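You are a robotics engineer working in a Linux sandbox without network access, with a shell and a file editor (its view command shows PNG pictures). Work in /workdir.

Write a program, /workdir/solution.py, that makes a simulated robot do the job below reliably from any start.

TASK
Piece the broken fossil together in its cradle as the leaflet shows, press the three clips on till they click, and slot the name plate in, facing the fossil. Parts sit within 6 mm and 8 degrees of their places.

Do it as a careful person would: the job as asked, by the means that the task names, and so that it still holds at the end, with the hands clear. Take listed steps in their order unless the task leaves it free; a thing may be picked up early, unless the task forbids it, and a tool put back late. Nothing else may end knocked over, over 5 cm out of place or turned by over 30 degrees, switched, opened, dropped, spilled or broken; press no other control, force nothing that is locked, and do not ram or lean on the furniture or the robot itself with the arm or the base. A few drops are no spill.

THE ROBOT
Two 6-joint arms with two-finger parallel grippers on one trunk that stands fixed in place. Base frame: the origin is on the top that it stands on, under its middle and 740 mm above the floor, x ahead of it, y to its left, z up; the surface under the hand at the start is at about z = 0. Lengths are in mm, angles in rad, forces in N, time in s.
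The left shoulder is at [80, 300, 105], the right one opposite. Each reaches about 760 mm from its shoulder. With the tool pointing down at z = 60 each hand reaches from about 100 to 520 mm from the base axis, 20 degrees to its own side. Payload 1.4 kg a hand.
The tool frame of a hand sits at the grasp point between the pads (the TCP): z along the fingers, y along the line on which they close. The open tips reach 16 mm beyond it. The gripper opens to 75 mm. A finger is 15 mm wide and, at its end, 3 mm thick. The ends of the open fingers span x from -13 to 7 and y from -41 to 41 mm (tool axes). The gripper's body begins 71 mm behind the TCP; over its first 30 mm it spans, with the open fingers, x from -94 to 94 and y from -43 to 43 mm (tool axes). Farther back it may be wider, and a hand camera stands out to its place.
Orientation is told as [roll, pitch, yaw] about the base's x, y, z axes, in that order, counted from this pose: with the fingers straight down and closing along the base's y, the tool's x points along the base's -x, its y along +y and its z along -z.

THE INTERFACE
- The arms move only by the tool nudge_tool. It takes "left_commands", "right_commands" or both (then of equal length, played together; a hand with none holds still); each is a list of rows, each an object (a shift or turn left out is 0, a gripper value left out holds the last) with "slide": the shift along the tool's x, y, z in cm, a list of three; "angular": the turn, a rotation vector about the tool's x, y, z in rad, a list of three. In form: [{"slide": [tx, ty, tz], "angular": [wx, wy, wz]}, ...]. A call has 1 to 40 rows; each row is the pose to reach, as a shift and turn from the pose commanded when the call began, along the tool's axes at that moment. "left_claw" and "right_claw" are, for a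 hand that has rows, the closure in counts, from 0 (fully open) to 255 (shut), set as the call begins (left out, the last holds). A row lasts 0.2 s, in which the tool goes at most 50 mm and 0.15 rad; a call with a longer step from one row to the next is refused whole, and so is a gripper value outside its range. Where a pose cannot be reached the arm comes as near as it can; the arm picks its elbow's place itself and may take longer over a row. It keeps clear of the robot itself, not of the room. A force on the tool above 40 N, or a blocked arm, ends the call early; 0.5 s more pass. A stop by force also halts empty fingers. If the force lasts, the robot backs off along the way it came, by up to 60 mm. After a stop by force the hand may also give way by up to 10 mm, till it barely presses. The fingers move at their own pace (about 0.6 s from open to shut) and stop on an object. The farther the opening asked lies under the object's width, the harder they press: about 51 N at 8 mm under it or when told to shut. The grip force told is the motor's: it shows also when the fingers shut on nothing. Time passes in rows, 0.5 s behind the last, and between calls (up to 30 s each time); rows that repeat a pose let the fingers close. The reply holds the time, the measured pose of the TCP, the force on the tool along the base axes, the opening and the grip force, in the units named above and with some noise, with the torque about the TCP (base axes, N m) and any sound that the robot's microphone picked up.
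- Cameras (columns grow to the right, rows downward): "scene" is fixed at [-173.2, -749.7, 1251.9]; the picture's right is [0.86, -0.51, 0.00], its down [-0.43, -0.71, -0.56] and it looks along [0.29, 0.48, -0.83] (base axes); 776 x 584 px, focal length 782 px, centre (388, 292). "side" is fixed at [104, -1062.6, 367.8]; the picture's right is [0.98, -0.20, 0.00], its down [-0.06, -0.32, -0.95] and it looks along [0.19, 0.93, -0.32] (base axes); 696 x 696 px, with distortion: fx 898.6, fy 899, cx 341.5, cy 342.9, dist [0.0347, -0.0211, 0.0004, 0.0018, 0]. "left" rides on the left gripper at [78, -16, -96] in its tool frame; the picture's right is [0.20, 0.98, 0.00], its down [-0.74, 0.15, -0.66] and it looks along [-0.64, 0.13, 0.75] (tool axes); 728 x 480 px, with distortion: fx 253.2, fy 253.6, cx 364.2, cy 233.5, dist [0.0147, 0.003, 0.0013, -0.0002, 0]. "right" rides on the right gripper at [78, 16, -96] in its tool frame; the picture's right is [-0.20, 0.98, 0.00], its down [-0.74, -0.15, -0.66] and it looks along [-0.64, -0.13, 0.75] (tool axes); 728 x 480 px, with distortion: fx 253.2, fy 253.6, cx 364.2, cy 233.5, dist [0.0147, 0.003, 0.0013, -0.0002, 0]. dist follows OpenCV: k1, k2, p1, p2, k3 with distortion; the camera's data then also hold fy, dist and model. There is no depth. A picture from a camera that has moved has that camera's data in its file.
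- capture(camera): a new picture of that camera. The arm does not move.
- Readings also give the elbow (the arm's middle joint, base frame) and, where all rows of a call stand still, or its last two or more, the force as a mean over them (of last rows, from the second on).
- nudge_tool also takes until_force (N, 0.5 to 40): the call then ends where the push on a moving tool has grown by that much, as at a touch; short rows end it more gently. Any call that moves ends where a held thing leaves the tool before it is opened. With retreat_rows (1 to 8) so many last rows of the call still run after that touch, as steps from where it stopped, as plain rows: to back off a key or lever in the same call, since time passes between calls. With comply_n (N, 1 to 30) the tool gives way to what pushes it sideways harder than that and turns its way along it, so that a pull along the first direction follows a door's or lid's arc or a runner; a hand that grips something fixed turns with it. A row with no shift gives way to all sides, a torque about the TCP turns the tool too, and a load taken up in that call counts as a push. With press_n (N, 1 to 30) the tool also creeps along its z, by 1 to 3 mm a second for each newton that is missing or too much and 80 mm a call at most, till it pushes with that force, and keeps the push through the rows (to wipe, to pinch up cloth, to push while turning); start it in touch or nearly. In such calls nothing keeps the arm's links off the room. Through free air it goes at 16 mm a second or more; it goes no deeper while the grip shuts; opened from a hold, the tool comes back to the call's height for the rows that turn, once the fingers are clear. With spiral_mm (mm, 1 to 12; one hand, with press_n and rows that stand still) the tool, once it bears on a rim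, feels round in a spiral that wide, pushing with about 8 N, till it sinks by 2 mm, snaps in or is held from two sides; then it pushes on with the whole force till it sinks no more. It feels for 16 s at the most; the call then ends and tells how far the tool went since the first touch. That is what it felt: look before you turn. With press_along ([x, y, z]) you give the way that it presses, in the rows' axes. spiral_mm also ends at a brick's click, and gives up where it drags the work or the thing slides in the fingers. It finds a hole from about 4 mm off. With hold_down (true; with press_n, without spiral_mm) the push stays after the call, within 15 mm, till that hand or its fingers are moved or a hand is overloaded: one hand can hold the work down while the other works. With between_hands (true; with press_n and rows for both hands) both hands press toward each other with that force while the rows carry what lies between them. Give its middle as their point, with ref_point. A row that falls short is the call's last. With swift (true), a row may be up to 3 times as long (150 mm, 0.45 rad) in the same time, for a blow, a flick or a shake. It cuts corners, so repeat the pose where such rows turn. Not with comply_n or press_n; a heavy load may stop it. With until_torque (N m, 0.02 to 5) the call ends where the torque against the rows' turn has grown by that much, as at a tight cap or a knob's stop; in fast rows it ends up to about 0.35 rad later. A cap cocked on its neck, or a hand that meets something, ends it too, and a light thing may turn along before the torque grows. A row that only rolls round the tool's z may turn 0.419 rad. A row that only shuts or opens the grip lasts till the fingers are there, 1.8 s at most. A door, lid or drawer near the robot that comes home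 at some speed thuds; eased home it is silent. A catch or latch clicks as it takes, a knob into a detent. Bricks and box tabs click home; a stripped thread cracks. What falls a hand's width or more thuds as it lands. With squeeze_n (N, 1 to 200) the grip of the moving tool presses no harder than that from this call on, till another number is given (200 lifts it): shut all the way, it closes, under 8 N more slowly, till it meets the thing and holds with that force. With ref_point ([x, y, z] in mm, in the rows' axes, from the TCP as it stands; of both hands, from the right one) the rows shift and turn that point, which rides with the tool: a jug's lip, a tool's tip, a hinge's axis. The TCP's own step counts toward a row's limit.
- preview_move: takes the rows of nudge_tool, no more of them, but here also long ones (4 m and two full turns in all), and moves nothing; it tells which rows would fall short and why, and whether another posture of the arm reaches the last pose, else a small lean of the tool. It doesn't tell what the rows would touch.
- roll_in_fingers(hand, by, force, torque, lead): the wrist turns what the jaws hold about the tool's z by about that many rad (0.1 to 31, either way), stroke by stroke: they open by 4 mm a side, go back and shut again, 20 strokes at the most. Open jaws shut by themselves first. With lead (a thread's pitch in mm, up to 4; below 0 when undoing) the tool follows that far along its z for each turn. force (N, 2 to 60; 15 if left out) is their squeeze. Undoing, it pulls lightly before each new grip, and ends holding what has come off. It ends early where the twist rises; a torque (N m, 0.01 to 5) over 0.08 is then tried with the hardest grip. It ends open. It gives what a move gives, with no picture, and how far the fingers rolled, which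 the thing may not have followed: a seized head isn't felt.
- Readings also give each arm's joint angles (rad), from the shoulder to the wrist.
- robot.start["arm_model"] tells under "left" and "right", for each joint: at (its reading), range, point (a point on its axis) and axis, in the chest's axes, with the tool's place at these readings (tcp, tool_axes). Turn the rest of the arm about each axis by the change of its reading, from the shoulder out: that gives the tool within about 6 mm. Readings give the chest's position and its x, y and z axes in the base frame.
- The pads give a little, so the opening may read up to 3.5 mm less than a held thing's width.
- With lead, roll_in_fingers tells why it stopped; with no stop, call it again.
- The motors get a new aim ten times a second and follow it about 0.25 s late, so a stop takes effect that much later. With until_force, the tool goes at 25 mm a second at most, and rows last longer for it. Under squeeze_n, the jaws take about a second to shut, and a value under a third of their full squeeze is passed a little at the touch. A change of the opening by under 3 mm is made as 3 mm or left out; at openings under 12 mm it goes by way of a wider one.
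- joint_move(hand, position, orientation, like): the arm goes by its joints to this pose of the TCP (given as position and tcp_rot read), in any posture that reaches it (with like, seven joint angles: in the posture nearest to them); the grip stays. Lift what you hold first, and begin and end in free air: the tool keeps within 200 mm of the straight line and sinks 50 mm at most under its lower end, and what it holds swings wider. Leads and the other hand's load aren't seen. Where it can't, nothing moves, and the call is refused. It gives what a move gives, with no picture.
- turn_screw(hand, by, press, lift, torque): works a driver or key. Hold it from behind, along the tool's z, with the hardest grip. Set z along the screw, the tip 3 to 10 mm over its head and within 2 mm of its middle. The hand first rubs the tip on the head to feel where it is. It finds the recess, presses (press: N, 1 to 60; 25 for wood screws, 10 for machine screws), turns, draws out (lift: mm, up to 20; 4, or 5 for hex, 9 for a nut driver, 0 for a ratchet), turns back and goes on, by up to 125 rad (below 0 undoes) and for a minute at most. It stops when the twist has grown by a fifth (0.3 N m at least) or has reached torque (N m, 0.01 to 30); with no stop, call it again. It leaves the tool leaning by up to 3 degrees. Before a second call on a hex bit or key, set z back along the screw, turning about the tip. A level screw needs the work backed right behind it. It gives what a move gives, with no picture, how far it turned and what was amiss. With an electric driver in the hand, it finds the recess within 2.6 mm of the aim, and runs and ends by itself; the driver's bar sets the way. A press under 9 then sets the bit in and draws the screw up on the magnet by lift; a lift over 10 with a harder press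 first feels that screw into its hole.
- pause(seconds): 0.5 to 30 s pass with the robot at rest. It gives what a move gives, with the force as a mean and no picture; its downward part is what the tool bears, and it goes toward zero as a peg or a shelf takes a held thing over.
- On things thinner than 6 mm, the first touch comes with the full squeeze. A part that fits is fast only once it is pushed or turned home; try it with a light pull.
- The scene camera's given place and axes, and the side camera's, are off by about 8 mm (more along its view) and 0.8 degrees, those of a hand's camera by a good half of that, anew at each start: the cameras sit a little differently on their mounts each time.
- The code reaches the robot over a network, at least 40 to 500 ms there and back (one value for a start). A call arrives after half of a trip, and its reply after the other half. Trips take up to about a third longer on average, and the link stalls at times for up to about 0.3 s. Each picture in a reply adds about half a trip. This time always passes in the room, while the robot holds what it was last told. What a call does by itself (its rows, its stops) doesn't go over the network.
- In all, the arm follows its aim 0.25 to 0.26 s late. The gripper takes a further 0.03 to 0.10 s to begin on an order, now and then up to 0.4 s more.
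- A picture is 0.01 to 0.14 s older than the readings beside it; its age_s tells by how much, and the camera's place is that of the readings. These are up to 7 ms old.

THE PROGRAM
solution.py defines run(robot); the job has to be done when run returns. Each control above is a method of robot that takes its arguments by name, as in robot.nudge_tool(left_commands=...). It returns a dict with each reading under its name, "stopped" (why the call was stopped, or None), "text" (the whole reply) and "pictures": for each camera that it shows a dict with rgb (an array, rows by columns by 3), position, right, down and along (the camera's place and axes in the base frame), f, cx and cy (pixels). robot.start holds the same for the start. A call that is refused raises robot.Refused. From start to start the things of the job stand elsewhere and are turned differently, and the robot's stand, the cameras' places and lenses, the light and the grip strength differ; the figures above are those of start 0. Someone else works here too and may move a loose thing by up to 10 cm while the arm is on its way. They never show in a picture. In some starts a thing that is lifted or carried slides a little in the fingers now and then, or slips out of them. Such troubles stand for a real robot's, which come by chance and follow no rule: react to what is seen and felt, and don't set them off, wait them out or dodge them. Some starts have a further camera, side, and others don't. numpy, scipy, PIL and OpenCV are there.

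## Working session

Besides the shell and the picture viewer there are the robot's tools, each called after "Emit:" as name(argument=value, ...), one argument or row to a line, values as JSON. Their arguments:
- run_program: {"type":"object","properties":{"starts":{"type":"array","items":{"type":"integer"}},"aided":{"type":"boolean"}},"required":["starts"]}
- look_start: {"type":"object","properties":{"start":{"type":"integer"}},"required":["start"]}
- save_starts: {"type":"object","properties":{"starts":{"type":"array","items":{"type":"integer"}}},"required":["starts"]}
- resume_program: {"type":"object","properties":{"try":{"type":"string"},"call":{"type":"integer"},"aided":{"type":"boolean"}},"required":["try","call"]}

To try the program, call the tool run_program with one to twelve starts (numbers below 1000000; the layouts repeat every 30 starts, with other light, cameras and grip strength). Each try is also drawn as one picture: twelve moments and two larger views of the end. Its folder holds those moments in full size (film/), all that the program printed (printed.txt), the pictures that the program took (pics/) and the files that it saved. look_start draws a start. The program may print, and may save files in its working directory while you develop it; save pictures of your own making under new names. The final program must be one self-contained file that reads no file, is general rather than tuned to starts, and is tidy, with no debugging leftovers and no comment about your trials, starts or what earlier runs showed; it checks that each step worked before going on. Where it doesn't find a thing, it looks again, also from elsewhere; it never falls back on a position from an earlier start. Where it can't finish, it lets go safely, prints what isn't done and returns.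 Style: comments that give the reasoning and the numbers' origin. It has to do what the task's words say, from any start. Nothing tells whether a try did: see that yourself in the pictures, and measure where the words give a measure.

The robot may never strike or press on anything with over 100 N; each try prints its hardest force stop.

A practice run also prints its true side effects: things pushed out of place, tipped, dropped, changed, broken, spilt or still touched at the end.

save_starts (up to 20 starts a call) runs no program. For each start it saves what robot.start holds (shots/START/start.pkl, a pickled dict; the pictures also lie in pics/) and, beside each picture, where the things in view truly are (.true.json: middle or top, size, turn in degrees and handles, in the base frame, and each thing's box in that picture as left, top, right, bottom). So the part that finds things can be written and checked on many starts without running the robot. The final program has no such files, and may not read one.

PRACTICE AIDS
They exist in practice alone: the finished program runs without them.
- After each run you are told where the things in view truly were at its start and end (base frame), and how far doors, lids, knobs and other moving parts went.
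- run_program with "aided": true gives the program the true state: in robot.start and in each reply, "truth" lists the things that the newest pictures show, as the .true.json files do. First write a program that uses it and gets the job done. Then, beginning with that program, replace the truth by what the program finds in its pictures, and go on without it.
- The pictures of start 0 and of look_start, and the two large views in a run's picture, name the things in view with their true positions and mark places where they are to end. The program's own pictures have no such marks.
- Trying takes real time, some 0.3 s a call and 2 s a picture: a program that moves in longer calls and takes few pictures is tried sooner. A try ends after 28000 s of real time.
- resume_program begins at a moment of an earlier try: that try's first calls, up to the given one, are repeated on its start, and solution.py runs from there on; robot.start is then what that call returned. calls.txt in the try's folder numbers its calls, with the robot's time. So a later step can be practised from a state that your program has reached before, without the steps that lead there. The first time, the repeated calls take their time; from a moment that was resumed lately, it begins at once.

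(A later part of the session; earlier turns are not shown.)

```bash
cd /workdir && cat src/h_job.py
```

```text
# -------------------------------------------------------------------------------------- the job

# Tool poses (x, y, z, yaw, pitch) of the right hand, mirrored for the left, whose pictures cover the table.
# The wrist turns widely between them, which tells the joints' errors apart.
SURVEY = [(250, -360, 140, 0, 0.1), (320, -360, 150, 0.4, 0), (300, -370, 150, 1.3, 0.4), (270, -350, 150, 2.0, 0.4),
          (360, -90, 120, 0.4, 0), (310, -90, 150, -1.0, 0.2), (320, -50, 150, -1.4, 0.2), (290, -200, 150, -1.6, 0.4)]
LOOKOUTS = [np.array([x, y, 10.0]) for x in (180, 360) for y in range(-560, 461, 170)]
PUSHED = spread((0.002, 0.002, 0.05), (5, 5, 0.3))  # how a board or the cradle may have been shifted
SETTLED = spread(0.05, 2)  # how a part may move as it is let go
# Where a part is aimed, one hop after another, till it drops into its guide: a sunflower spiral 3 mm wide.
AIMS = [np.zeros(2)] + [0.65 * math.sqrt(k) * rz(2.4 * k - 0.8)[:2, 0] for k in range(22)]
# In their places the pieces keep 1 mm from each other and from the trough's ends, so there are only 10 mm to
# spare. To leave room for the last piece, the others go this far toward the wide end: well within the task's 6 mm.
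GAP, CLOSE_UP = 1.0, 2.0
ENTRY = {"piece": TROUGH_DEPTH, "clip": STUD_HEIGHT, "plate": SLOT_DEPTH}  # how deep each kind goes into its guide
SUNK = {"piece": 3, "clip": 5, "plate": 5}  # a part that comes down lower than this over its place has found the guide
IN_GUIDE = spread((0.01, 0.01, 0.02), (1.2, 0.6, 0.3))  # the play that a part has there


class Job:
    def __init__(self, robot):
        scene = self.scene = Scene(robot.start)
        self.planner = Planner(scene)
        self.motion = Motion(robot, scene, self.planner)
        self.first_views = [View(arm, robot.start["pictures"][arm.name], scene.readings) for arm in scene.arms]
        # The places in the cradle's frame, in the leaflet's order. The pieces lie on 0.3 mm of felt.
        self.places = {scene.pieces[k]: shift(PIECE_X[k], TROUGH_Y, DECK + 0.3) for k in reversed(range(9))}
        self.places.update({clip: shift(x, TROUGH_Y, DECK) for clip, x in zip(scene.clips, STUDS_X)})
        self.places[scene.plate] = shift(0, SLOT_Y, DECK)
        self.setbacks = 0  # how many steps in a row have failed
        self.unplanned = collections.Counter()  # how often no way was found for a part
        self.checked = False  # whether the finished fossil has been looked over

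    # Looking

    def look_at(self, place, axis=None, choice=0):
        """A view of a place from above, by an arm that holds something if there is one. None if out of reach."""
        arms = [arm for arm in self.scene.arms if self.scene.held(arm)] or self.scene.arms
        options = self.planner.viewpoints(place, arms, axis)
        if not options:
            return None
        arm, posture = options[min(3 * choice, len(options) - 1)]
        self.motion.go(arm, posture, self.planner.far_edge(place), None if self.scene.held(arm) else 0)
        view = self.motion.look(arm)
        self.follow_ground(view, place)
        return view

    def find_in(self, views):
        """Looks in the views for all that is not found."""
        scene = self.scene
        scene.find_ground(views)
        if scene.plate.T is None:
            scene.find_plate(views)
        scene.search(views, "piece")
        scene.search(views, "clip")

    def survey(self):
        """Gets to know the arms and the table from scratch."""
        scene, views = self.scene, []
        scene.forget_all()
        for view in scene.replay(self.first_views):
            scene.see_fingers(view)
        for arm, (x, y, z, yaw, pitch) in itertools.product(scene.arms, SURVEY):
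            T = pose(rz(-yaw * arm.side) @ ry(pitch) @ DOWN, (x, -y * arm.side, z))
            with contextlib.suppress(Setback):  # what a missed view would have shown is looked for later
                self.motion.go(arm, joint_angles(arm.side, T), opening=0)
            views.append(self.motion.look(arm))
            scene.note_tint(views[-1])
        self.find_in(views)
        scene.search(views, "piece", thorough=True)

    def search_at(self, part, place):
        """Looks at a place from up to three sides, for a part that may have fallen over there."""
        views, axis = [], None
        for _ in range(3):
            view = self.look_at(place, axis)
            if view is not None:
                views.append(view)
                self.find_in([view])
                axis = rz(np.pi / 3) @ (view.arm.where()[:3, 0] if axis is None else axis)
            if part.T is not None or not views:
                return
        self.scene.search_fallen(views, part, place)
        if part.T is None and part.kind == "piece":
            self.scene.search(views, "piece", thorough=True)

    def find(self, thing):
        """Looks about for a thing: where it was last seen, then ever farther off, then from other sides."""
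        scene, views, start = self.scene, [], np.array([300, -450.0, 10])
        if thing.last_seen is not None:
            start = np.r_[apply(thing.last_seen, thing.shape.centre)[:2], 10]
            if thing in scene.parts:
                self.search_at(thing, start)
        for choice in range(2):
            for place in sorted(LOOKOUTS, key=lambda p: np.linalg.norm(p - start)):
                if thing.T is not None:
                    return
                view = self.look_at(place, None, choice)
                if view is not None:
                    views.append(view)
                    self.find_in([view])
            # Another piece may have been taken for this one: let them all be told apart anew.
            if thing.T is None and thing.kind == "piece":
                for piece in scene.loose("piece"):
                    piece.lose()
                scene.search(views, "piece", thorough=True)
            for place in scene.unexplained(views, thing.kind) if thing in scene.parts else []:
                if thing.T is None:
                    self.search_at(thing, place)
        if thing.T is None:
            raise LookupError(f"the {thing.name} is nowhere to be seen")

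    def follow_ground(self, view, place):
        """Measures the cradle and the boards about a place, which also keeps the arm's errors known there."""
        for thing in [self.scene.cradle, *self.scene.boards]:
            if thing.T is not None and thing.shape.distance(apply(inv(thing.T), place[None]), 90) < 90:
                if self.scene.follow(view, thing, PUSHED) is False:
                    self.scene.forget(thing)

    def follow_around(self, view, place, but):
        """Measures all that lies about a place, so that the fingers keep clear of it."""
        self.follow_ground(view, place)
        for part in self.scene.loose("piece") + self.scene.loose("clip"):
            if part is not but and part.T is not None and np.linalg.norm(part.middle() - place) < 120:
                if self.scene.follow(view, part, SETTLED) is False:
                    part.lose()
        self.find_in([view])

    def see_held(self, view, part):
        """A part can slide and turn between the pads, but only in their plane. False if it clearly does not show."""
        to_part = adjoint(inv(part.T))
        slid = to_part @ spread((0.002, 0.15, 0.002), (5, 0.05, 5)) @ to_part.T
        part.loosen(slid / 400)
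        seen = self.scene.follow(view, part, slid, SHADED) or self.scene.follow(view, part, 9 * slid, SHADED)
        return seen is not False

    def follow_held(self, view, part):
        if not self.see_held(view, part):
            raise Setback(f"the {part.name} does not show between the fingers")

    # Handling

    def posture(self, arm, T, height, lean, pivot=None):
        posture = raised(arm, T, height, lean, pivot)
        if posture is None:
            raise Setback("out of reach")
        return posture[0]

    def hover(self, arm, T, lean, opening=None):
        """Travels to above a tool pose."""
        height = self.planner.carrying_height() + 2 - self.planner.lowest(arm, T)
        height += max(0, self.planner.carrying_height() - self.planner.lowest(arm, arm.tool_at(self.posture(arm, T, height, lean))))
        self.motion.go(arm, self.posture(arm, T, height, lean), self.planner.far_edge(T[:3, 3]), opening)

    def grasp(self, arm, part, grip):
        """Shuts the fingers on a part. The pads centre it and turn its faces parallel to them."""
        self.motion.shut(arm, part)
        if not max(grip.width - 6, 0.2) < arm.opening < grip.width + 4:
            self.motion.open(arm, grip.width + PLAYS[1])
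            raise Setback(f"the fingers do not close on the {part.name}'s width")
        pads = shift(0, 0, TIP - 4)
        T = inv(arm.where() @ pads) @ part.where()
        T = pose(turn(np.cross(T[:3, :3] @ grip.G[:3, 1], (0, 1, 0)))) @ T
        T = shift(0, -(T @ grip.G)[1, 3], 0) @ T
        S = spread((0.02, 0.025, 0.02), (1, 0.4, 0.8)) * (1 if grip.final else 4)
        part.put(pads @ T, adjoint(inv(T)) @ S @ adjoint(inv(T)).T, arm)
        part.grip = grip._replace(width=arm.opening + 1.5)

    def release(self, part, parent):
        arm = part.parent
        self.motion.move(arm, [arm.joints], 6)
        part.hand_to(parent)
        self.motion.open(arm, max(part.grip.width + PLAYS[1], 16))
        part.loosen(spread(0.02, 1))

    def pick(self, part, hold):
        scene, arm, grip = self.scene, hold.arm, hold.grip
        self.hover(arm, part.where() @ grip.G, LEAN_TAKING, hold.opening)
        view = self.motion.look(arm)
        scene.see_fingers(view)
        self.follow_around(view, part.middle(), part)
        if part.T is None or not scene.confirm(view, part):
            part.lose()
            self.find_in([view])
            raise Setback(f"the {part.name} is not where it was")
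        hold = self.planner.hold(arm, part, part.where(), grip, LEAN_TAKING, PLAYS)
        if hold is None:
            raise Setback(f"no room for the fingers at the {part.name}")
        over = 7 + apply(part.where(), part.shape.corners)[:, 2].max() - self.planner.lowest(arm, part.where() @ grip.G)
        self.motion.settle(arm, self.posture(arm, part.where() @ grip.G, over, LEAN_TAKING), 15,
                           **self.motion.claw(arm, hold.opening))
        view = self.motion.look(arm)
        self.follow_ground(view, part.middle())
        if part.T is None or not scene.follow(view, part, SETTLED, SHADED):
            raise Setback(f"the {part.name} is not under the fingers")
        self.motion.settle(arm, self.posture(arm, part.where() @ grip.G, 0, LEAN_TAKING + 0.04), 7)
        if part.kind == "plate" and not grip.final:  # it lies flat and is thin: the tips must touch the ground
            self.motion.move(arm, [self.posture(arm, part.where() @ grip.G, -4, LEAN_TAKING + 0.04)], 3)
        self.grasp(arm, part, grip)
        self.motion.rise(arm)
        self.follow_held(self.motion.look(arm), part)

    def set_down(self, part, T):
        """Puts a held part on the ground. Unless it is upright and in plain view, it has to be found again."""
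        arm = part.parent
        self.hover(arm, T @ inv(part.T), 0.04)
        view = self.motion.look(arm)
        self.see_held(view, part)
        self.follow_around(view, T[:3, 3], part)
        if min(self.planner.gaps(part.shape, shift(0, 0, 4) @ T, part)) < 1:
            self.planner.blocked.append(T[:3, 3])
            raise Setback("the place for setting down is not free")
        self.motion.settle(arm, self.posture(arm, T @ inv(part.T), 8, 0.04, T[:3, 3]), 15)
        view = self.motion.look(arm)
        known = self.see_held(view, part) and T[2, 2] > 0.999
        self.follow_ground(view, T[:3, 3])
        self.lower(part, T)
        if known:
            part.put(*self.scene.resting(part, pose(T[:3, :3], part.T[:3, 3]), 0.05, 2))
        else:
            part.lose()

    def lower(self, part, T):
        """Brings a part down till the ground bears it, and lets go."""
        arm = part.parent
        self.motion.move(arm, [self.posture(arm, T @ inv(part.T), -3, 0.04, T[:3, 3])], 4)
        self.release(part, None)
        self.motion.rise(arm)

    def put_aside(self, part):
        step = self.planner.next_step(part, [])
        if step is None:
            raise LookupError(f"there is no room to set down the {part.name}")
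        self.set_down(part, step.T)

    def pass_over(self, part, step):
        scene, motion, giver, (taker, grip) = self.scene, self.motion, part.parent, step.taker[:2]
        motion.go(giver, self.posture(giver, step.T @ inv(part.T), 0, 0.1))
        self.follow_held(motion.look(giver), part)
        motion.travel(taker, self.posture(taker, part.where() @ grip.G @ shift(0, 0, -50), 0, 0.1),
                      opening=grip.width + PLAYS[0])
        leaving = taker
        try:
            for back in (18, 0):
                if not scene.follow(motion.look(taker), part, SETTLED, SHADED):
                    raise Setback(f"the other hand does not see the {part.name}")
                motion.settle(taker, self.posture(taker, part.where() @ grip.G @ shift(0, 0, -back), 0, 0.04), 8)
            opening = part.grip.width + PLAYS[0]
            self.grasp(taker, part, grip)
            leaving = giver
            motion.open(giver, opening)
        finally:
            motion.move(leaving, [self.posture(leaving, leaving.where() @ shift(0, 0, -50), 0, 0.2)], 12)
        self.follow_held(motion.look(taker), part)

    # Putting the parts in

    def offset(self, part, place):
        """The part's turn and shift from a place in the cradle. A clip is the same either way round."""
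        T = inv(self.scene.cradle.T) @ part.where()
        return change(place @ pose(rz(np.pi * (part.kind == "clip" and T[0, 0] * place[0, 0] < 0))), T)

    def is_home(self, part):
        """Down in its guide (a part on a rim is 5 mm up or more), and within the task's 6 mm and 8 degrees."""
        x = self.offset(part, self.places[part])
        return np.linalg.norm(x[:3]) < 0.11 and np.linalg.norm(x[3:5]) < 5.5 and x[5] < 2.8

    def watch(self, part):
        """Measures the cradle from the hand that holds a part, and checks the pieces next to that part's place.
        The part itself is measured only from high up: lower down, its guide's edges would be taken for its own."""
        scene, view = self.scene, self.motion.look(part.parent)
        if self.offset(part, self.places[part])[5] > 35:
            self.follow_held(view, part)
        if not scene.follow(view, scene.cradle, PUSHED):
            scene.forget(scene.cradle)
            raise Setback("the cradle is not where it was")
        for piece in scene.pieces:
            if piece.done and part.kind == "piece" and abs(self.places[piece] - self.places[part]).max() < 40:
                if scene.shows(view, piece) is False:
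                    piece.done = False
                    raise Setback(f"the {piece.name} does not show in its place")

    def free_span(self, piece):
        """How far from its place a piece can go along the trough: toward the narrow end, and the wide one."""
        k, pieces, span = self.scene.pieces.index(piece), self.scene.pieces, []
        for j in (k - 1, k + 1):
            if j in (-1, 9):
                span.append((j - k) * GAP)
            else:
                span.append(pieces[j].T[0, 3] - PIECE_X[j] + (j - k) * GAP if pieces[j].done else (j - k) * 10)
        return span

    def aim(self, part, place, height, aside=(0, 0)):
        """The posture that holds a part over a place in the cradle."""
        T = self.scene.cradle.T @ place @ shift(*aside, 0)
        return self.posture(part.parent, T @ inv(part.T), height, LEAN_PLACING[part.kind], T[:3, 3])

    def enter(self, part, place, fasten=None):
        """Gets a part into its guide. The arm is too soft to drag it over the rim, so it hops, till the
        part sinks and `fasten` confirms by feel or sound that it is in."""
        entry, trim = ENTRY[part.kind], np.zeros(2)
        for k, aim in enumerate(AIMS):
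            lift = max(self.offset(part, place)[5], entry) + 5 if k else entry + 4
            self.motion.move(part.parent, [self.aim(part, place, h, aim + trim) for h in (lift, lift, -2, -2)], 4)
            if k % 4 == 1 or self.offset(part, place)[5] < SUNK[part.kind]:
                self.watch(part)
            x = self.offset(part, place)
            if x[5] < SUNK[part.kind] and (fasten is None or fasten(part, place)):
                return
            trim += 0.5 * np.clip(aim - x[3:5], -2, 2)
        raise Setback(f"the {part.name} does not go in")

    def approach(self, part, place, height):
        self.motion.settle(part.parent, self.aim(part, place, height), 10)
        self.watch(part)
        if self.offset(part, place)[5] > height + 4:
            raise Setback(f"something is in the {part.name}'s way")

    def lay_in(self, piece, place):
        """A piece goes down 4 mm short of its wider neighbour, and is then slid up to it."""
        k = self.scene.pieces.index(piece)
        for height in (27, TROUGH_DEPTH + 4):  # over the other pieces, then over the rim
            low, high = self.free_span(piece)
            along = max(high - 4, (low + high) / 2) if k else high - 4
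            self.approach(piece, place @ shift(along, 0, 0), height)
        along = max(along, min(low + 2.5, high))
        self.enter(piece, place @ shift(along, 0, 0))
        # Friction holds the soft arm back, so its aim moves on by what is missing.
        aim = goal = min(CLOSE_UP, (9 - k) * GAP) if k else along
        for _ in range(6):
            if self.offset(piece, place)[3] < goal - 0.5:
                self.motion.move(piece.parent, [self.aim(piece, place, 1, (aim, 0))], 3, shake=True)
                aim += min(goal - self.offset(piece, place)[3], 3)
        self.motion.move(piece.parent, [self.aim(piece, place, -1, self.offset(piece, place)[3:5])], 3)

    def seat(self, plate, place):
        """Pushes the plate toward each end of the slot with 3 N, which also lets a corner drop that hangs on an
        end. In the slot, play and the arm's give let it go some 5 mm; outside, it would go over twice as far."""
        posture, along, stops = self.aim(plate, place, 0), self.scene.cradle.T[:3, 0], []
        for force in (3 * along - 2 * UP, -3 * along - 2 * UP, -3 * UP):
            self.motion.press(plate.parent, posture, apply(self.scene.cradle.T, place[:3, 3]), force)
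            stops.append(self.offset(plate, place)[3])
        return stops[0] - stops[1] < 8.5

    def press_on(self, clip, place):
        """A clip takes 5 to 25 N. The push grows till it is heard to snap, unless the legs stay up beside the studs."""
        arm, motion = clip.parent, self.motion
        posture, motion.clicked = self.aim(clip, place, 0), False
        try:
            for force in (10, 18, 26, 33):
                motion.press(arm, posture, apply(arm.tool_at(posture), (0, 0, 12)), -force * UP, 10)
                if motion.clicked or self.offset(clip, place)[5] > 3:
                    break
        finally:
            motion.move(arm, [posture], 15)
        return motion.clicked

    def insert(self, part, goal):
        scene, motion, arm = self.scene, self.motion, part.parent
        place = inv(scene.cradle.T) @ goal
        self.hover(arm, goal @ inv(part.T), LEAN_PLACING[part.kind])
        self.watch(part)
        if part.kind == "piece":
            self.lay_in(part, place)
            place = place @ shift(self.offset(part, place)[3], 0, 0)
        else:
            for height in (12, 4):
                self.approach(part, place, ENTRY[part.kind] + height)
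            self.enter(part, place, self.press_on if part.kind == "clip" else self.seat)
        self.release(part, scene.cradle)
        part.put(place, IN_GUIDE, scene.cradle)
        part.done = part.kind == "clip"  # the click tells more than a picture could
        motion.rise(arm)
        if part.kind == "piece":
            view = motion.look(arm)
            self.follow_ground(view, part.middle())
            part.done = part.T is not None and bool(scene.shows(view, part)) and self.is_home(part)

    def inspect(self, parts):
        """Looks at parts in the cradle from across the trough, which shows best how they lie. Only those that
        do not show as expected are measured anew, as the lines on neighbouring pieces can mislead a free fit.
        Those that are not home count as loose again."""
        scene, doubts = self.scene, {part: [] for part in parts}
        for choice, part in itertools.product(range(2), parts):
            view = self.look_at(part.middle(), scene.cradle.T[:3, 1], choice) if part in doubts else None
            if scene.cradle.T is None:
                raise Setback("the cradle is not where it was")
            for other in list(doubts if view is not None else []):
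                if np.linalg.norm(other.middle() - part.middle()) < 80:
                    doubts.pop(other) if scene.shows(view, other) else doubts[other].append(view)
        for part in parts:
            seen = [scene.follow(view, part, 4 * SETTLED) for view in scene.replay(doubts.get(part, []))]
            if False in seen and not any(seen):
                part.lose()
            else:
                part.done = self.is_home(part)
                part.hand_to(scene.cradle if part.done else None)

    # The whole

    def carry_on(self, part):
        """Picks a part up or brings it on by one step. Each step is planned from what is known now."""
        goal = self.scene.cradle.T @ self.places[part]
        step = self.planner.next_step(part, [goal] + [goal @ pose(rz(np.pi))] * (part.kind == "clip"))
        if step is None:
            self.unplanned[part] += 1
            if self.unplanned[part] > 2 or isinstance(part.parent, Arm):
                raise LookupError(f"no arm can bring the {part.name} to its place")
            part.lose()
            raise Setback(f"no grip fits the {part.name} as it was seen")
        lying_at = None if isinstance(part.parent, Arm) else part.where()[:3, 3]
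        try:
            if lying_at is not None:
                self.pick(part, step.hold)
            elif step.kind == "home":
                self.insert(part, step.T)
            else:
                self.planner.shun(part, step.hold)
                self.set_down(part, step.T) if step.kind == "down" else self.pass_over(part, step)
        except Setback:
            self.planner.shun(part, step.hold, lying_at)
            raise

    def advance(self, part):
        """Does the next thing that the first unfinished part calls for."""
        scene = self.scene
        held = next(filter(None, map(scene.held, scene.arms)), None)
        if scene.cradle.T is None:
            self.find(scene.cradle)
        elif part.kind != "clip" and part.parent is scene.cradle:
            self.inspect([part])
        elif held is not None and (held is not part or self.setbacks > 2):
            self.put_aside(held)
        elif part.T is None:
            self.find(part)
        elif part.kind != "clip" and held is None and self.is_home(part):
            self.inspect([part])
        elif part.kind != "piece" and not self.checked:  # once the clips are on, no piece can be mended
            self.inspect(scene.pieces[::-1])
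            self.checked = all(piece.done for piece in scene.pieces)
        else:
            self.carry_on(part)

    def work(self):
        steps, failed = collections.Counter(), collections.Counter()
        self.survey()
        while not all(part.done for part in self.places):
            part = next(part for part in self.places if not part.done)
            steps[part] += 1
            if steps[part] > 45:  # a part takes 2 to 4 steps, and about 7 more after a fall
                raise LookupError(f"the {part.name} could not be put in")
            try:
                self.advance(part)
                self.setbacks = 0
            except (Setback, np.linalg.LinAlgError) as setback:
                print(f"Trying again: {setback}.")
                self.setbacks += 1
                failed[part] += 1
                if failed[part] % 6 == 0:
                    self.survey()

    def wind_up(self, arm):
        """Sets down what a hand still holds, at a free place or else where it is, and draws the hand back."""
        for attempt in range(4):
            with contextlib.suppress(Setback, LookupError):
                part = self.scene.held(arm)
                if part is not None and attempt < 2:
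                    self.put_aside(part)
                elif part is not None:
                    self.lower(part, self.scene.resting(part, part.where(), 0, 0)[0])
                return self.motion.park(arm)

    def run(self):
        try:
            self.work()
        except LookupError as trouble:
            print(f"Stopping: {trouble}.")
        for arm in sorted(self.scene.arms, key=lambda a: self.scene.held(a) is None):
            self.wind_up(arm)
        left = [part.name for part in self.places if not part.done]
        print("Not done: " + ", ".join(left) if left else "The fossil is mounted.")


def run(robot):
    Job(robot).run()
```

```bash
cd /workdir && cat src/c_vision.py src/d_state.py; cat dev/sabotage.py dev/ed.py dev/load.py; cat tr tq
```

```text
# --------------------------------------------------------------------------------------- vision

GAMMA = 1.3  # blur moves an edge toward its dark side, unless the brightness is raised to about this power


def camera_pose(picture):
    u, _, v = np.linalg.svd(np.c_[picture["right"], picture["down"], picture["along"]])
    return pose(u @ v, picture["position"])


class View:
    """A hand camera's picture, with both arms' readings at that moment."""

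    def __init__(self, arm, picture, readings):
        self.arm, self.rgb, self.readings = arm, np.asarray(picture["rgb"]), readings
        self.image = cv2.GaussianBlur(self.rgb.astype(np.float32), (0, 0), 0.6)
        self.focal = np.array([picture["f"], picture.get("fy", picture["f"])], float)
        self.middle = np.array([picture["cx"], picture["cy"]], float)
        self.distortion = np.array(picture.get("dist", np.zeros(5)), float)
        # The picture's lowest third shows little but the gripper's body.
        self.size = np.array([self.rgb.shape[1], 0.66 * self.rgb.shape[0]])

    def pixels(self, points):
        """Projects points given in the camera's frame. Those behind it land outside the picture."""
        p = np.clip(points[..., :2] / np.maximum(points[..., 2:], 1e-3), -2, 2)
        x, y = p[..., 0], p[..., 1]
        k1, k2, p1, p2, k3 = self.distortion
        r = x * x + y * y
        g = 1 + r * (k1 + r * (k2 + r * k3))
        bent = np.stack([x * g + 2 * p1 * x * y + p2 * (r + 2 * x * x), y * g + p1 * (r + 2 * y * y) + 2 * p2 * x * y], -1)
        return bent * self.focal + self.middle

    def inside(self, uv, margin=3):
        return ((uv > margin) & (uv < self.size - 1 - margin)).all(-1)

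    def paint(self, shapes, grow):
        """The pixels that the placed shapes cover, widened by `grow` pixels."""
        mask = np.zeros(self.rgb.shape[:2], np.uint8)
        for shape, T in shapes:
            for hull in shape.hulls:
                corners = apply(T, hull)
                if corners[:, 2].min() > 15:
                    cv2.fillConvexPoly(mask, cv2.convexHull(self.pixels(corners).round().astype(np.int32)), 1)
        return cv2.dilate(mask, np.ones((2 * grow + 1, 2 * grow + 1), np.uint8)) > 0

    def flatten(self, picture, T, xs, ys):
        """Resamples a picture on a grid in the plane z = 0 of the pose T (camera's frame); 0 where unseen."""
        x, y = np.meshgrid(xs, ys)
        uv = self.pixels(apply(T, np.dstack([x, y, 0 * x]))).astype(np.float32)
        uv[~self.inside(uv, 0)] = -9
        return cv2.remap(picture, uv[..., 0], uv[..., 1], cv2.INTER_LINEAR)


class Outline:
    """Those edge points of a placed shape that should show in a view, with the change of colour
    to be expected across each. `others` may hide them or lie behind them."""

    def __init__(self, view, shape, T, others):
        self.view = view
        eye = inv(T)[:3, 3]
        front = (shape.normals @ eye > shape.levels)[shape.faces]
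        rim = front[:, 0] != front[:, 1]
        points = apply(T, shape.points)
        uv = view.pixels(points)
        i = np.flatnonzero(np.where(shape.smooth, rim, front.any(1)) & (points[:, 2] > 25) & (points[:, 2] < 480)
                           & view.inside(uv))
        points, uv, steps = points[i], uv[i], shape.steps[i] @ T[:3, :3].T
        along = view.pixels(points + 0.05 * steps) - uv
        aside = unit(np.cross(points, steps)) * points[:, 2:] * (0.6 / view.focal[0])
        normal = unit(along)[:, ::-1] * [-1, 1]
        normal *= np.sign(((view.pixels(points + aside) - uv) * normal).sum(1))[:, None]
        # Rays 0.6 pixels to either side of each point tell what the edge parts. Two more, three times as
        # far out, stand for the lens's blur, which leaves little of a thin line.
        rays = np.vstack([points + k * aside for k in (1, -1, 3.3, -3.3)])
        depth, face = shape.cast(eye, rays @ T[:3, :3])
        colour = np.where(np.isfinite(depth)[:, None], shape.colours[face], TABLE)
        faces = np.tile(shape.faces[i], (4, 1))
        own = np.isfinite(depth) & ((face[:, None] == faces).any(1)
                                    | np.tile(rim[i], 4) & (shape.owner[face] == shape.owner[faces[:, 0]]))
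        for other, To in others:
            nearer, face = other.cast(inv(To)[:3, 3], rays @ To[:3, :3])
            hit = nearer < depth
            depth[hit], colour[hit], own[hit] = nearer[hit], other.colours[face[hit]], False
        own, depth = own.reshape(4, -1)[:2], depth.reshape(4, -1)[:2]
        a, b = colour.reshape(2, 2, -1, 3).mean(0) ** GAMMA
        contrast = (a - b) / (a + b)
        strong = np.linalg.norm(contrast, axis=1)
        keep = own.any(0) & (own | (depth > 0.985)).all(0) & (strong > 0.15)
        self.points, self.uv, self.normal, self.contrast = points[keep], uv[keep], normal[keep], contrast[keep]
        # A point counts by the pixels that it stands for, and less where its edge is faint.
        self.weight = (np.minimum(20 * np.linalg.norm(along, axis=1), 5) * np.clip(strong / 0.5, 0.5, 1))[keep]
        self.length = self.weight.sum()
        # Edges that run across most others count more: they alone hold a long thing along its length.
        common = (self.normal.T * self.weight) @ self.normal / (self.length + 1) + 0.1 * np.eye(2)
        self.weight = self.weight * (self.normal @ np.linalg.inv(common) * self.normal).sum(1)
        # How far each point moves along its normal as the pose changes.
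        slope = np.stack([((view.pixels(self.points + 0.01 * T[:3, k]) - self.uv) * self.normal).sum(1) * 100
                          for k in range(3)], 1)
        self.slope = np.hstack([np.cross(shape.points[i][keep], slope), slope])
        # Light and blur also move edges by some 0.4 pixels: outward, unevenly so, and toward their dark side.
        outward = self.outward = own[1, keep] * 1.0 - own[0, keep]
        place = (self.uv - view.pixels(apply(T, shape.centre))) * T[2, 3] / (view.focal[0] * shape.radius)
        self.bias = 0.4 * np.c_[outward, outward[:, None] * place, np.sign(self.contrast.sum(1))]

    def edges(self, reach, most):
        """The `most` best matching edges within `reach` pixels of each point: offsets, and strengths of 0 to 1."""
        s = np.arange(-reach - 1.5, reach + 1.51, 0.5)
        profile = 0
        for aside in (-1.2, 0, 1.2):
            at = (self.uv + aside * self.normal[:, ::-1] * [-1, 1])[:, None] + s[:, None] * self.normal[:, None]
            at = at.astype(np.float32)
            profile = profile + cv2.remap(self.view.image, at[..., 0], at[..., 1], cv2.INTER_LINEAR,
                                          borderMode=cv2.BORDER_REPLICATE) / 3
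        profile = (profile + 10) ** GAMMA
        level = profile.mean(1, keepdims=True) if reach < 3 else cv2.blur(profile, (11, 1))[:, 2:-1]
        step = (profile[:, 3:] - profile[:, :-3]) / level
        # Hue counts three times as much as brightness, which shadows change too.
        mix = self.contrast + 8 * (self.contrast - self.contrast.mean(1, keepdims=True))
        match = np.einsum("nsc,nc->ns", step, mix) / (mix * self.contrast).sum(1)[:, None]
        a, b, c = match[:, :-2], match[:, 1:-1], match[:, 2:]
        peak = np.where((b >= a) & (b > c), b, 0)
        best = np.argsort(-peak, 1)[:, :most]
        a, b, c, peak = (np.take_along_axis(v, best, 1) for v in (a, b, c, peak))
        offset = s[best + 1] + 0.75 + np.clip(0.25 * (a - c) / np.minimum(a - 2 * b + c, -1e-9), -0.5, 0.5)
        return offset, np.clip((peak - 0.08) / 0.35, 0, 1)


class Fit:
    """Fits a shape to a view's edges, from the expected pose T (camera's frame) with covariance S.

    Many starts drawn from S slide to their nearest edges at once, in ever tighter passes, so that a
    wrong edge nearby does not trap the fit. Gives the pose T, the information H about it, the length of
    outline in view (pixels) and the quality: the share of that length which lies on a matching edge."""

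    def __init__(self, view, shape, T, S, others):
        self.T, self.H, self.length, self.quality = T, np.zeros((6, 6)), 0.0, 0.0
        scatter = np.linalg.cholesky(S)
        draws = np.random.default_rng(0).standard_normal((96, 6))
        draws[0] = 0
        for final in (False, False, False, True):
            outline = Outline(view, shape, self.T, others)
            self.length = outline.length
            if outline.length < 50:
                return
            doubt = 3 * np.percentile(np.linalg.norm(outline.slope @ scatter, axis=1), 80)
            final = final or doubt < 2.5
            reach = 2.5 if final else min(max(doubt, 4), 32)
            offset, strength = outline.edges(reach, 2 if final else 3 if reach < 12 else 5)
            some = slice(None, None, 1 if final else 1 + len(offset) // 200)
            J = np.hstack([outline.slope, outline.bias]) if final else outline.slope[some]
            offset, strength, weight, n = offset[some], strength[some], outline.weight[some], J.shape[1]
            # Neighbouring pixels share their errors: 8 count as one reading, and there are 80 at the most.
            weight = weight * min(outline.length / 8, 80) / weight.sum()
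            products = (J[:, :, None] * J[:, None, :]).reshape(-1, n * n)
            prior, so_far = block_diag(np.linalg.inv(S), np.eye(n - 6)), np.pad(change(T, self.T), (0, n - 6))
            x = np.zeros((1, n)) if final else draws[:24 if reach < 12 else 96] @ scatter.T
            for width in np.geomspace(reach / 2.5, max(0.8, reach / 10), 7):
                near = strength * np.exp(-0.5 * ((offset - (x @ J.T)[..., None]) / width) ** 2)
                held = near.max(2) * weight
                goal = offset[np.arange(len(J)), near.argmax(2)]
                H = (held @ products).reshape(-1, n, n) / (0.6 * width) ** 2
                pull = (held * goal) @ J / (0.6 * width) ** 2 - prior @ so_far
                x = np.linalg.solve(H + prior, pull[..., None])[..., 0]
            best = np.argmax(3 * held.sum(1) - 0.5 * ((x + so_far) @ prior * (x + so_far)).sum(1))
            self.T, H = self.T @ delta(x[best]), H[best]
            if final:
                self.H = H[:6, :6] - H[:6, 6:] @ np.linalg.solve((H + prior)[6:, 6:], H[6:, :6])
                self.quality = held.sum() / weight.sum()
                return
            scatter = scatter * min(0.25, 8 / doubt)


# ---------------------------------------------------------------------------- what is known

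class Filter:
    """One Kalman filter over the errors of both arms and the poses of all things."""

    def __init__(self):
        self.P, self.members = np.zeros((0, 0)), []

    def add(self, member, deviations):
        n = len(self.P)
        self.P = np.pad(self.P, (0, len(deviations)))
        self.P[n:, n:] = np.diag(np.square(deviations))
        self.members.append(member)
        return slice(n, len(self.P))

    def reset(self, slot, S):
        self.P[slot, :] = self.P[:, slot] = 0
        self.P[slot, slot] = S

    def correct(self, x):
        for member in self.members:
            member.correct(x[member.slot])


class Arm:
    """An arm's readings, and the errors that part them from the truth: six each for the joints' zeros,
    their sag (rad per N m), the foot's pose, a rest that changes with the posture, and the camera's mount."""

    # The means are the sag that this kind of arm shows under its own weight; the deviations
    # add up to the few millimetres and 2 to 6 degrees that the arms are specified with.
    MEAN = np.r_[0, 0, 0.024, 0, 0, 0, 0, 0.001, -0.002, 0.011, 0.016, 0.017, 0, -0.018, np.zeros(16)]
    DEVIATION = np.r_[0.045, 0.015, 0.018, 0.055, 0.045, 0.045, 1e-4, 0.002, 0.003, 0.006, 0.01, 0.02,
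                      0.007, 0.007, 0.02, 3, 3, 3, [0.003] * 3, [0.8] * 3, [0.005] * 3, 2.6, 2.6, 5]

    def __init__(self, name, start, kalman):
        self.name, self.side, self.kalman = name, SIDES[name], kalman
        self.errors, self.slot = self.MEAN.copy(), kalman.add(self, self.DEVIATION)
        tool, self.opening = self.reading(start)
        self.mount = inv(tool) @ camera_pose(start["pictures"][name])
        self.joints = self.command = joint_angles(self.side, tool)

    def forget(self):
        self.errors = self.MEAN.copy()
        self.kalman.reset(self.slot, np.diag(self.DEVIATION ** 2))

    def reading(self, reply):
        roll, pitch, yaw = reply[self.name + "_tcp_rot"]
        return pose(rz(yaw) @ ry(pitch) @ rx(roll) @ DOWN, reply[self.name + "_position"]), reply[self.name + "_width"]

    def take(self, tool, opening):
        """What is known of a posture's own error fades over about a radian of joint travel, and a little
        with any move or touch."""
        joints = joint_angles(self.side, tool)
        travel = np.linalg.norm(joints - self.joints)
        kept = math.exp(-2 * travel ** 2 - travel / 3 - min(3 * travel, 0.03))
        rest, P = slice(self.slot.start + 18, self.slot.start + 24), self.kalman.P
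        self.errors[18:24] *= kept
        P[rest, :] *= kept
        P[:, rest] *= kept
        P[rest, rest] += (1 - kept ** 2) * np.diag(self.DEVIATION[18:24] ** 2)
        self.joints, self.opening = joints, opening

    def correct(self, x):
        self.errors += x

    def placed(self):
        """The tool's true pose, and how it changes with the filter's state."""
        e, torques = self.errors, weight_torques(*linkage(self.side, self.joints))
        T, points, axes = linkage(self.side, self.joints + e[:6] + e[6:12] * torques)
        by_joint = jacobian(T, points, axes)
        T = delta(e[12:18]) @ T @ delta(e[18:24])
        J = np.zeros((6, len(self.kalman.P)))
        J[:, self.slot] = np.hstack([by_joint, by_joint * torques, adjoint(inv(T)), np.eye(6), np.zeros((6, 6))])
        return T, J

    def where(self):
        return self.tool_at(self.joints)

    def on_tool(self):
        """The camera's pose in the tool's frame."""
        return self.mount @ delta(self.errors[24:])

    def camera(self):
        T, J = self.placed()
        J = adjoint(inv(self.on_tool())) @ J
        J[:, self.slot.stop - 6:self.slot.stop] += np.eye(6)
        return T @ self.on_tool(), J

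    def solve(self, T, margin):
        """The joint readings at which the tool truly has the pose T; None unless `margin` within their ranges."""
        e = self.errors
        true = joint_angles(self.side, inv(delta(e[12:18])) @ T @ inv(delta(e[18:24])))
        a = true - e[:6]
        if spare_travel(a) < margin - 0.06:
            return None
        for _ in range(2):
            a = true - e[:6] - e[6:12] * weight_torques(*linkage(self.side, a))
        return a if spare_travel(a) >= margin else None

    def tool_at(self, a):
        """The tool's true pose at the joint readings a."""
        e = self.errors
        true = a + e[:6] + e[6:12] * weight_torques(*linkage(self.side, a))
        return delta(e[12:18]) @ linkage(self.side, true)[0] @ delta(e[18:24])


class Thing:
    """Its pose T is None while it is not found, and counts from its parent: an arm that holds it,
    a thing that it sits in, or None for the table."""

    def __init__(self, kalman, name, kind, shape):
        self.kalman, self.name, self.kind, self.shape = kalman, name, kind, shape
        self.slot = kalman.add(self, np.ones(6))
        self.T = self.parent = self.grip = self.last_seen = None
        self.done = False

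    def put(self, T, S=np.eye(6), parent=None):
        self.T, self.parent = T, parent
        self.kalman.reset(self.slot, S)

    def lose(self):
        if self.T is not None:
            self.last_seen = self.where()
        self.put(None)
        self.done = False

    def loosen(self, S):
        self.kalman.P[self.slot, self.slot] += S

    def correct(self, x):
        if self.T is not None and x.any():
            self.T = self.T @ delta(x)

    def placed(self):
        if self.parent is None:
            T, J = self.T, np.zeros((6, len(self.kalman.P)))
        else:
            T, J = self.parent.placed()
            T, J = T @ self.T, adjoint(inv(self.T)) @ J
        J[:, self.slot] += np.eye(6)
        return T, J

    def where(self):
        return self.T if self.parent is None else self.parent.where() @ self.T

    def middle(self):
        return apply(self.where(), self.shape.centre)

    def hand_to(self, parent):
        """Lets it ride with another parent from now on, keeping what is known of its pose."""
        T, J = self.placed()
        if parent is not None:
            base, by_parent = parent.placed()
            T = inv(base) @ T
            J = J - adjoint(inv(T)) @ by_parent
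        P = self.kalman.P
        P[self.slot, :] = J @ P
        P[:, self.slot] = P @ J.T
        self.T, self.parent = T, parent


_inst0 = _instrument
def _instrument(rec, echo=False):
    out = _inst0(rec, echo)
    rng = np.random.default_rng(int(abs(rec.start['left_position'][0] * 10 + rec.start['right_position'][2] * 1000)))
    todo = {'piece %d' % rng.integers(1, 5), 'piece %d' % rng.integers(5, 10), 'clip %d' % rng.integers(1, 4), 'name pl'}
    flag = {}
    old_insert, old_travel = Job.insert, Motion.travel
    def insert(j, part, goal):
        flag['on'] = part.name[:7] in todo
        try: return old_insert(j, part, goal)
        finally: flag['on'] = False
    def travel(m, arm, goal, far=0, opening=None):
        part = m.scene.held(arm)
        if part is None or not flag.get('on'): return old_travel(m, arm, goal, far, opening)
        todo.discard(part.name[:7]); flag['on'] = False
        m.rise(arm); route = m.planner.route(arm, goal, max(far, m.planner.far_edge(arm.where()[:3, 3])))
        a = ([arm.command] + route)[-2]; f = rng.uniform(0.45, 0.95)
        m.move(arm, route[:-1] + [a + f * (goal - a)])
        print('SABOTAGE', part.name, 'f %.2f' % f, (inv(m.scene.cradle.T) @ part.where())[:3, 3].round())
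        m.move(arm, [a + min(1, f + 0.12) * (goal - a)], 20, **m.claw(arm, arm.opening + 14))
        m.shut(arm, part)
    Job.insert, Motion.travel = insert, travel
    return out
def sub(f,a,b):
    f='/workdir/src/'+f if '/' not in f else f
    s=open(f).read(); assert s.count(a)==1,(f,a[:70],s.count(a)); open(f,'w').write(s.replace(a,b))
def between(f,a,b,new):
    f='/workdir/src/'+f if '/' not in f else f
    s=open(f).read(); assert s.count(a)==1,(f,a,s.count(a)); i=s.index(a); j=s.index(b,i+1) if b else len(s); open(f,'w').write(s[:i]+new+s[j:])
import sys,glob,pickle,time,json;sys.path[:0]=['/workdir/dev','/workdir']
import build,numpy as np,cv2
from mont import mont
np.set_printoptions(precision=2,suppress=True,linewidth=170)
open('/tmp/sol.py','w').write(build.source());sys.path.insert(0,'/tmp')
import sol
from sol import *
def load(run):
    start,log=pickle.load(open(f'{run}/rec.pkl','rb'))
    for k,p in start['pictures'].items(): p['rgb']=cv2.imread(f'{run}/pics/000_{k}.png')[:,:,::-1].copy()
    files=iter(sorted((f for f in glob.glob(f'{run}/pics/*.png') if '/000_' not in f),key=lambda f:int(f.split('/')[-1].split('_')[0])))
    for n,kw,r in log:
        for k,p in r['pictures'].items(): p['file']=next(files,None)
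    return start,log
def rgb(p): return {**p,'rgb':cv2.imread(p['file'])[:,:,::-1].copy()}
def survey_views(run,arms):
    start,log=load(run);last=start;V=[]
    for n,kw,r in log:
        if n=='capture': V.append(View(arms[kw['camera']=='right'],rgb(r['pictures'][kw['camera']]),{a:a.reading(last) for a in arms}))
        else: last=r
    return V[:18]
def truth(run):
    s=int(run.split('start')[1])%30;th={}
    for f in sorted(glob.glob(f'/workdir/shots/{s}/pics/*.true.json')):
        for t in json.load(open(f))['things']: th[(t['name'],tuple(t['centre']))]=t
    return list(th.values())
#!/bin/bash
# tr RUN FROM TO : trace lines between call numbers, without routine sightings
awk -v a=${2:-0} -v b=${3:-99999} '$1>=a && $1<=b' runs/$1/trace.txt | grep -v -E "see (cradle|board) True" | cut -c1-${W:-170}
#!/bin/bash
# tq RUN FROM TO [extra pattern]: the main events only
awk -v a=${2:-0} -v b=${3:-99999} '$1>=a && $1<=b' runs/$1/trace.txt | grep -E "PRINT|FOUND|STEP|INSTALL|FIND|grasp${4:+|$4}" | sed -E "s/ from the wide end//; s/Trying again: //; s/'//g; s/daring/d/; s/ +/ /g" | cut -c1-${W:-120}
```

```bash
cd /workdir && ls runs/019_start55 && W=190 ./tr 019_start55 452 492 | head -70; cat dev/trace.py | head -80
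```

```text
calls.txt
film
film.png
pics
printed.txt
rec.pkl
solution.py
trace.txt
452     hop [-0.1 -0.0 0.0][-0.9 1.1 7.4] F [1.6 -0.6 3.9]
453   OFFSET [-0.1 -0.0 0.0][-0.3 1.2 7.6]
454     hop [-0.1 -0.0 0.0][-0.3 1.7 3.4] F [0.1 0.4 1.4]
455   OFFSET [-0.1 -0.0 0.0][-0.2 1.7 3.4]
455 PRESS_ON clip 2
456     TEXT ['heard: snap']
456     press [-0.0 -0.0 -10.0] miss [-0.1 2.7 1.3] [-0.2 0.5 -0.0] F [1.4 -1.6 11.6] spare 0.40
457   ENTERED clip 3
460 ==== INSTALL clip 3 t=847
460 STEP ('home', 'right', '0.9', '[0.00 0.00 -1.00]', '[0.0 0.0 40.2]', '[402 -49 26]', 'tilt 0', 'daring', 0)
460 PICK clip 3
463     see clip 3 False 0.67 L409  
463 PRINT Trying again: the clip 3 is not where it was.
463 STEP ('home', 'right', '0.9', '[0.00 0.00 -1.00]', '[0.0 0.0 40.2]', '[402 -49 26]', 'tilt 0', 'daring', 0)
463 PICK clip 3
465     see clip 3 True 0.87 L274 [-0.0 0.7 -0.7][-0.6 2.1 -2.0] 
466     settle miss [-0.5 0.3 -0.2] [-2 -1 1 1 4 1]
467     see clip 3 True 0.83 0.60 L303 [-3.1 1.7 -0.2][-1.2 -1.5 2.0] 
468     settle miss [0.6 0.3 -0.2] [3 0 1 -4 -3 -3]
469   grasp off [0.2 0.2 0.0][-0.2 -0.5 0.2] width 10.1 of 10.1
471     see clip 3 True 0.84 0.84 L378 [-5.1 0.7 -0.2][0.4 -2.4 1.0] inhand [-5.1 0.7 -0.2][0.4 -2.4 1.0]
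471 STEP ('home', 'right', '0.4', '[0.01 0.09 -1.00]', '[-0.9 -1.2 39.2]', '[402 -49 26]', 'tilt 0', 'daring', 0)
471 INSERT clip 3
474     see clip 3 True 0.75 0.75 L366 [0.1 -0.3 -0.1][0.2 -0.4 0.3] inhand [0.1 -0.3 -0.1][0.2 -0.4 0.3]
474   OFFSET [0.0 -0.8 -0.2][-1.9 -2.3 51.2]
475     settle miss [-0.3 -0.3 -0.6] [-1 -0 3 -1 3 -1]
476   OFFSET [0.1 0.3 -0.0][-1.2 0.0 17.5]
477     settle miss [-0.4 -0.8 -0.4] [-0 -3 7 -3 -2 0]
478   OFFSET [-0.1 0.1 0.0][-0.6 -1.0 9.7]
479     hop [0.0 -0.3 0.1][1.1 0.7 1.8] F [0.4 0.1 0.8]
480   OFFSET [0.0 -0.2 0.1][1.2 0.4 1.7]
480 PRESS_ON clip 3
481     press [-0.0 -0.0 -10.0] miss [0.2 0.7 -0.1] [0.1 -0.3 -0.1] F [-0.1 0.0 8.8] spare 0.32
482     press [-0.0 -0.0 -18.0] miss [-0.4 1.5 -1.7] [-0.3 -0.2 -0.1] F [-1.6 -1.6 15.4] spare 0.33
483     press [-0.0 -0.0 -26.0] miss [-1.3 1.4 -3.9] [-0.9 -0.3 -0.1] F [-0.1 -0.7 23.3] spare 0.34
484     press [-0.0 -0.0 -33.0] miss [-2.5 1.4 -9.2] [-1.6 -0.1 -0.1] F [0.3 -0.7 28.4] spare 0.35
486     hop [0.0 -0.0 0.0][-0.3 0.5 1.4] F [0.9 1.9 2.3]
487   OFFSET [0.0 0.1 0.0][-0.5 0.3 1.6]
487 PRESS_ON clip 3
488     press [-0.0 -0.0 -10.0] miss [-1.6 0.8 -0.0] [-0.3 -0.3 0.0] F [1.0 -0.3 10.1] spare 0.32
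489     press [-0.0 -0.0 -18.0] miss [-1.8 1.2 -1.3] [-0.8 -0.3 0.2] F [-1.5 -1.4 16.4] spare 0.33
490     press [-0.0 -0.0 -26.0] miss [-2.4 0.8 -3.3] [-1.1 -0.3 0.2] F [-0.4 -1.0 24.0] spare 0.34
491     press [-0.0 -0.0 -33.0] miss [-3.6 0.7 -9.0] [-2.0 -0.0 0.2] F [-0.2 -0.7 28.5] spare 0.35


def _instrument(rec, echo=False):
    import time, builtins
    out = []
    f = lambda v, p=1: '[' + ' '.join('%.*f' % (p, x) for x in np.ravel(v)) + ']'
    def say(*a):
        line = '%3d ' % len(rec.log) + ' '.join(map(str, a)); out.append(line)
        if echo: builtins.print(line)
    globals()['print'] = lambda *a: (say('PRINT', *a), None if echo else builtins.print(len(rec.log), *a))
    def six(x): return f(np.degrees(x[:3])) + f(x[3:])
    def wrap(cls, name, before=None, after=None):
        if not hasattr(cls, name): return
        old = getattr(cls, name)
        def new(self, *a, **k):
            c = before(self, *a, **k) if before else None
            r = old(self, *a, **k)
            if after: after(self, c, r, *a, **k)
            return r
        setattr(cls, name, new)
    def inventory(job, *_):
        for t in [job.scene.cradle, *job.scene.boards, *job.scene.parts]:
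            say('  ', t.name, 'MISSING' if t.T is None else f(t.middle(), 0) + ' yaw %.0f tilt %.0f' % (np.degrees(math.atan2(t.where()[1, 0], t.where()[0, 0])), np.degrees(math.acos(min(1, t.where()[2, 2])))))
    wrap(Job, 'survey', after=inventory)
    wrap(Job, 'run', after=lambda j, *_: [say('END', p.name, p.done, six(j.offset(p, j.places[p])) if p.T is not None and j.scene.cradle.T is not None else None) for p in j.places] + [say('CPU', time.process_time())])
    now = {}
    def adv(j, p):
        if now.get('part') is not p: say('==== INSTALL', p.name, 't=%.0f' % next((r['time_s'] for n, k, r in rec.log[::-1] if 'time_s' in r), 0))
        now['part'] = p
    wrap(Job, 'advance', adv)
    wrap(Job, 'inspect', lambda j, p: say('==== INSPECT', len(p)))
    wrap(Job, 'search_at', lambda j, p, pl: say('SEARCH AT', f(pl, 0)), lambda j, c, r, p, pl: say('  FOUND', None if p.T is None else f(p.middle(), 0) + ' up ' + f(p.where()[2, :3], 2) + ' x ' + f(p.where()[:3, 0], 2)))
    wrap(Scene, 'search_fallen', lambda s, *a: time.process_time(), lambda s, c, r, *a: say('  FALLEN cpu %.0f' % (time.process_time() - c)))
    wrap(Job, 'find', lambda j, t, *a: say('FIND', t.name))
    wrap(Planner, 'next_step', None, lambda p, c, r, *a: say('STEP', r and (r.kind, r.hold.arm.name, '%.1f' % r.cost, f(r.hold.grip.G[:3, 2], 2), f(r.hold.grip.G[:3, 3]), f(r.T[:3, 3], 0), 'tilt %.0f' % np.degrees(math.acos(min(1, r.T[2, 2]))), 'daring', p.daring)))
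    for n in ('pick', 'set_down', 'pass_over', 'insert', 'press_on', 'put_aside'):
        wrap(Job, n, lambda j, p, *a, n=n: say(n.upper(), p.name))
    wrap(Job, 'grasp', lambda j, arm, p, g: change(p.where() @ g.G, arm.where()), lambda j, c, r, arm, p, g: say('  grasp off', six(c), 'width %.1f of %.1f' % (arm.opening, g.width)))
    wrap(Job, 'watch', None, lambda j, c, r, p: say('  OFFSET', six(j.offset(p, j.places[p]))))
    wrap(Job, 'is_home', None, lambda j, c, r, p: say('  HOME', p.name, r, six(j.offset(p, j.places[p]))))
    last = {}
    wrap(Scene, 'fit', None, lambda s, c, r, v, t, *a: last.setdefault('fits', []).append(r))
    def b(s, v, t, *a):
        last['fits'] = []; return s.in_camera(v, t)[0], t.T
    def a(s, c, r, v, t, *x):
        if len(rec.log) > 36 and t.kind != 'fingers':
            say('    see', t.name[:8], r, ' '.join('%.2f' % q.quality for q in last['fits']), 'L%d' % last['fits'][0].length, six(change(c[0], s.in_camera(v, t)[0])) if r else '', ('inhand ' + six(change(c[1], t.T))) if r and isinstance(t.parent, Arm) else '')
    wrap(Scene, 'follow', b, a); wrap(Scene, 'confirm', b, a)
    wrap(Scene, 'shows', b, lambda s, c, r, v, t: say('    shows', t.name[:8], r, '%.2f' % last['fits'][0].quality, 'L%d' % last['fits'][0].length, six(change(c[0], last['fits'][0].T))))
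    wrap(Job, 'seat', None, lambda j, c, r, *a: say('  SEAT', r))
    def sent(m, c, r, arm, postures, **k):
        r = rec.log[-1][2]
        extra = [l for l in r['text'].split('\n') if not l.startswith(('left_', 'right_', 'chest', 'taken time', 'time_s', 'left joints', 'right joints'))]
        if extra: say('    TEXT', extra)
    wrap(Motion, 'send', None, sent)
    wrap(Motion, 'settle', None, lambda m, c, r, arm, a, *x, **k: say('    settle miss', f(arm.where()[:3, 3] - arm.tool_at(a)[:3, 3]), f((arm.joints - a) * 1e3, 0)))
    wrap(Motion, 'press', None, lambda m, c, r, arm, a, pt, F, *x: say('    press', f(F), 'miss', f(arm.where()[:3, 3] - arm.tool_at(a)[:3, 3]), f(np.degrees(change(arm.tool_at(a), arm.where())[:3])), 'F', f(rec.log[-1][2][arm.name + '_contact_force']), 'spare %.2f' % spare_travel(arm.command)))
    wrap(Job, 'enter', lambda j, p, pl, *a: last.update(enter=(j, p, pl), n=0), lambda j, c, r, p, pl, *a: (say('  ENTERED', p.kind, last['n']), last.pop('enter')))
    def hop(m, c, r, arm, ps, *a, **k):
        if 'enter' in last and len(ps) == 4 and last['enter'][1].T is not None:
            j, p, pl = last['enter']; last['n'] += 1; say('    hop', six(j.offset(p, pl)), 'F', f(rec.log[-1][2][arm.name + '_contact_force']))
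    wrap(Motion, 'move', None, hop)
    wrap(Job, 'lay_in', None, lambda j, c, r, p, pl: say('    laid', six(j.offset(p, pl))))
    def slid(m, c, r, arm, ps, *a, **k):
        p = m.scene.held(arm)
        if a == (3,) and p is not None: say('    slide', f((inv(m.scene.cradle.T) @ p.where())[:3, 3] - (PIECE_X[m.scene.pieces.index(p)], TROUGH_Y, DECK + .3)))
    wrap(Motion, 'move', None, slid)
    wrap(Planner, 'route', None, lambda p, c, r, *a: len(r) > 1 and say('    via', len(r) - 1))
    return out
```

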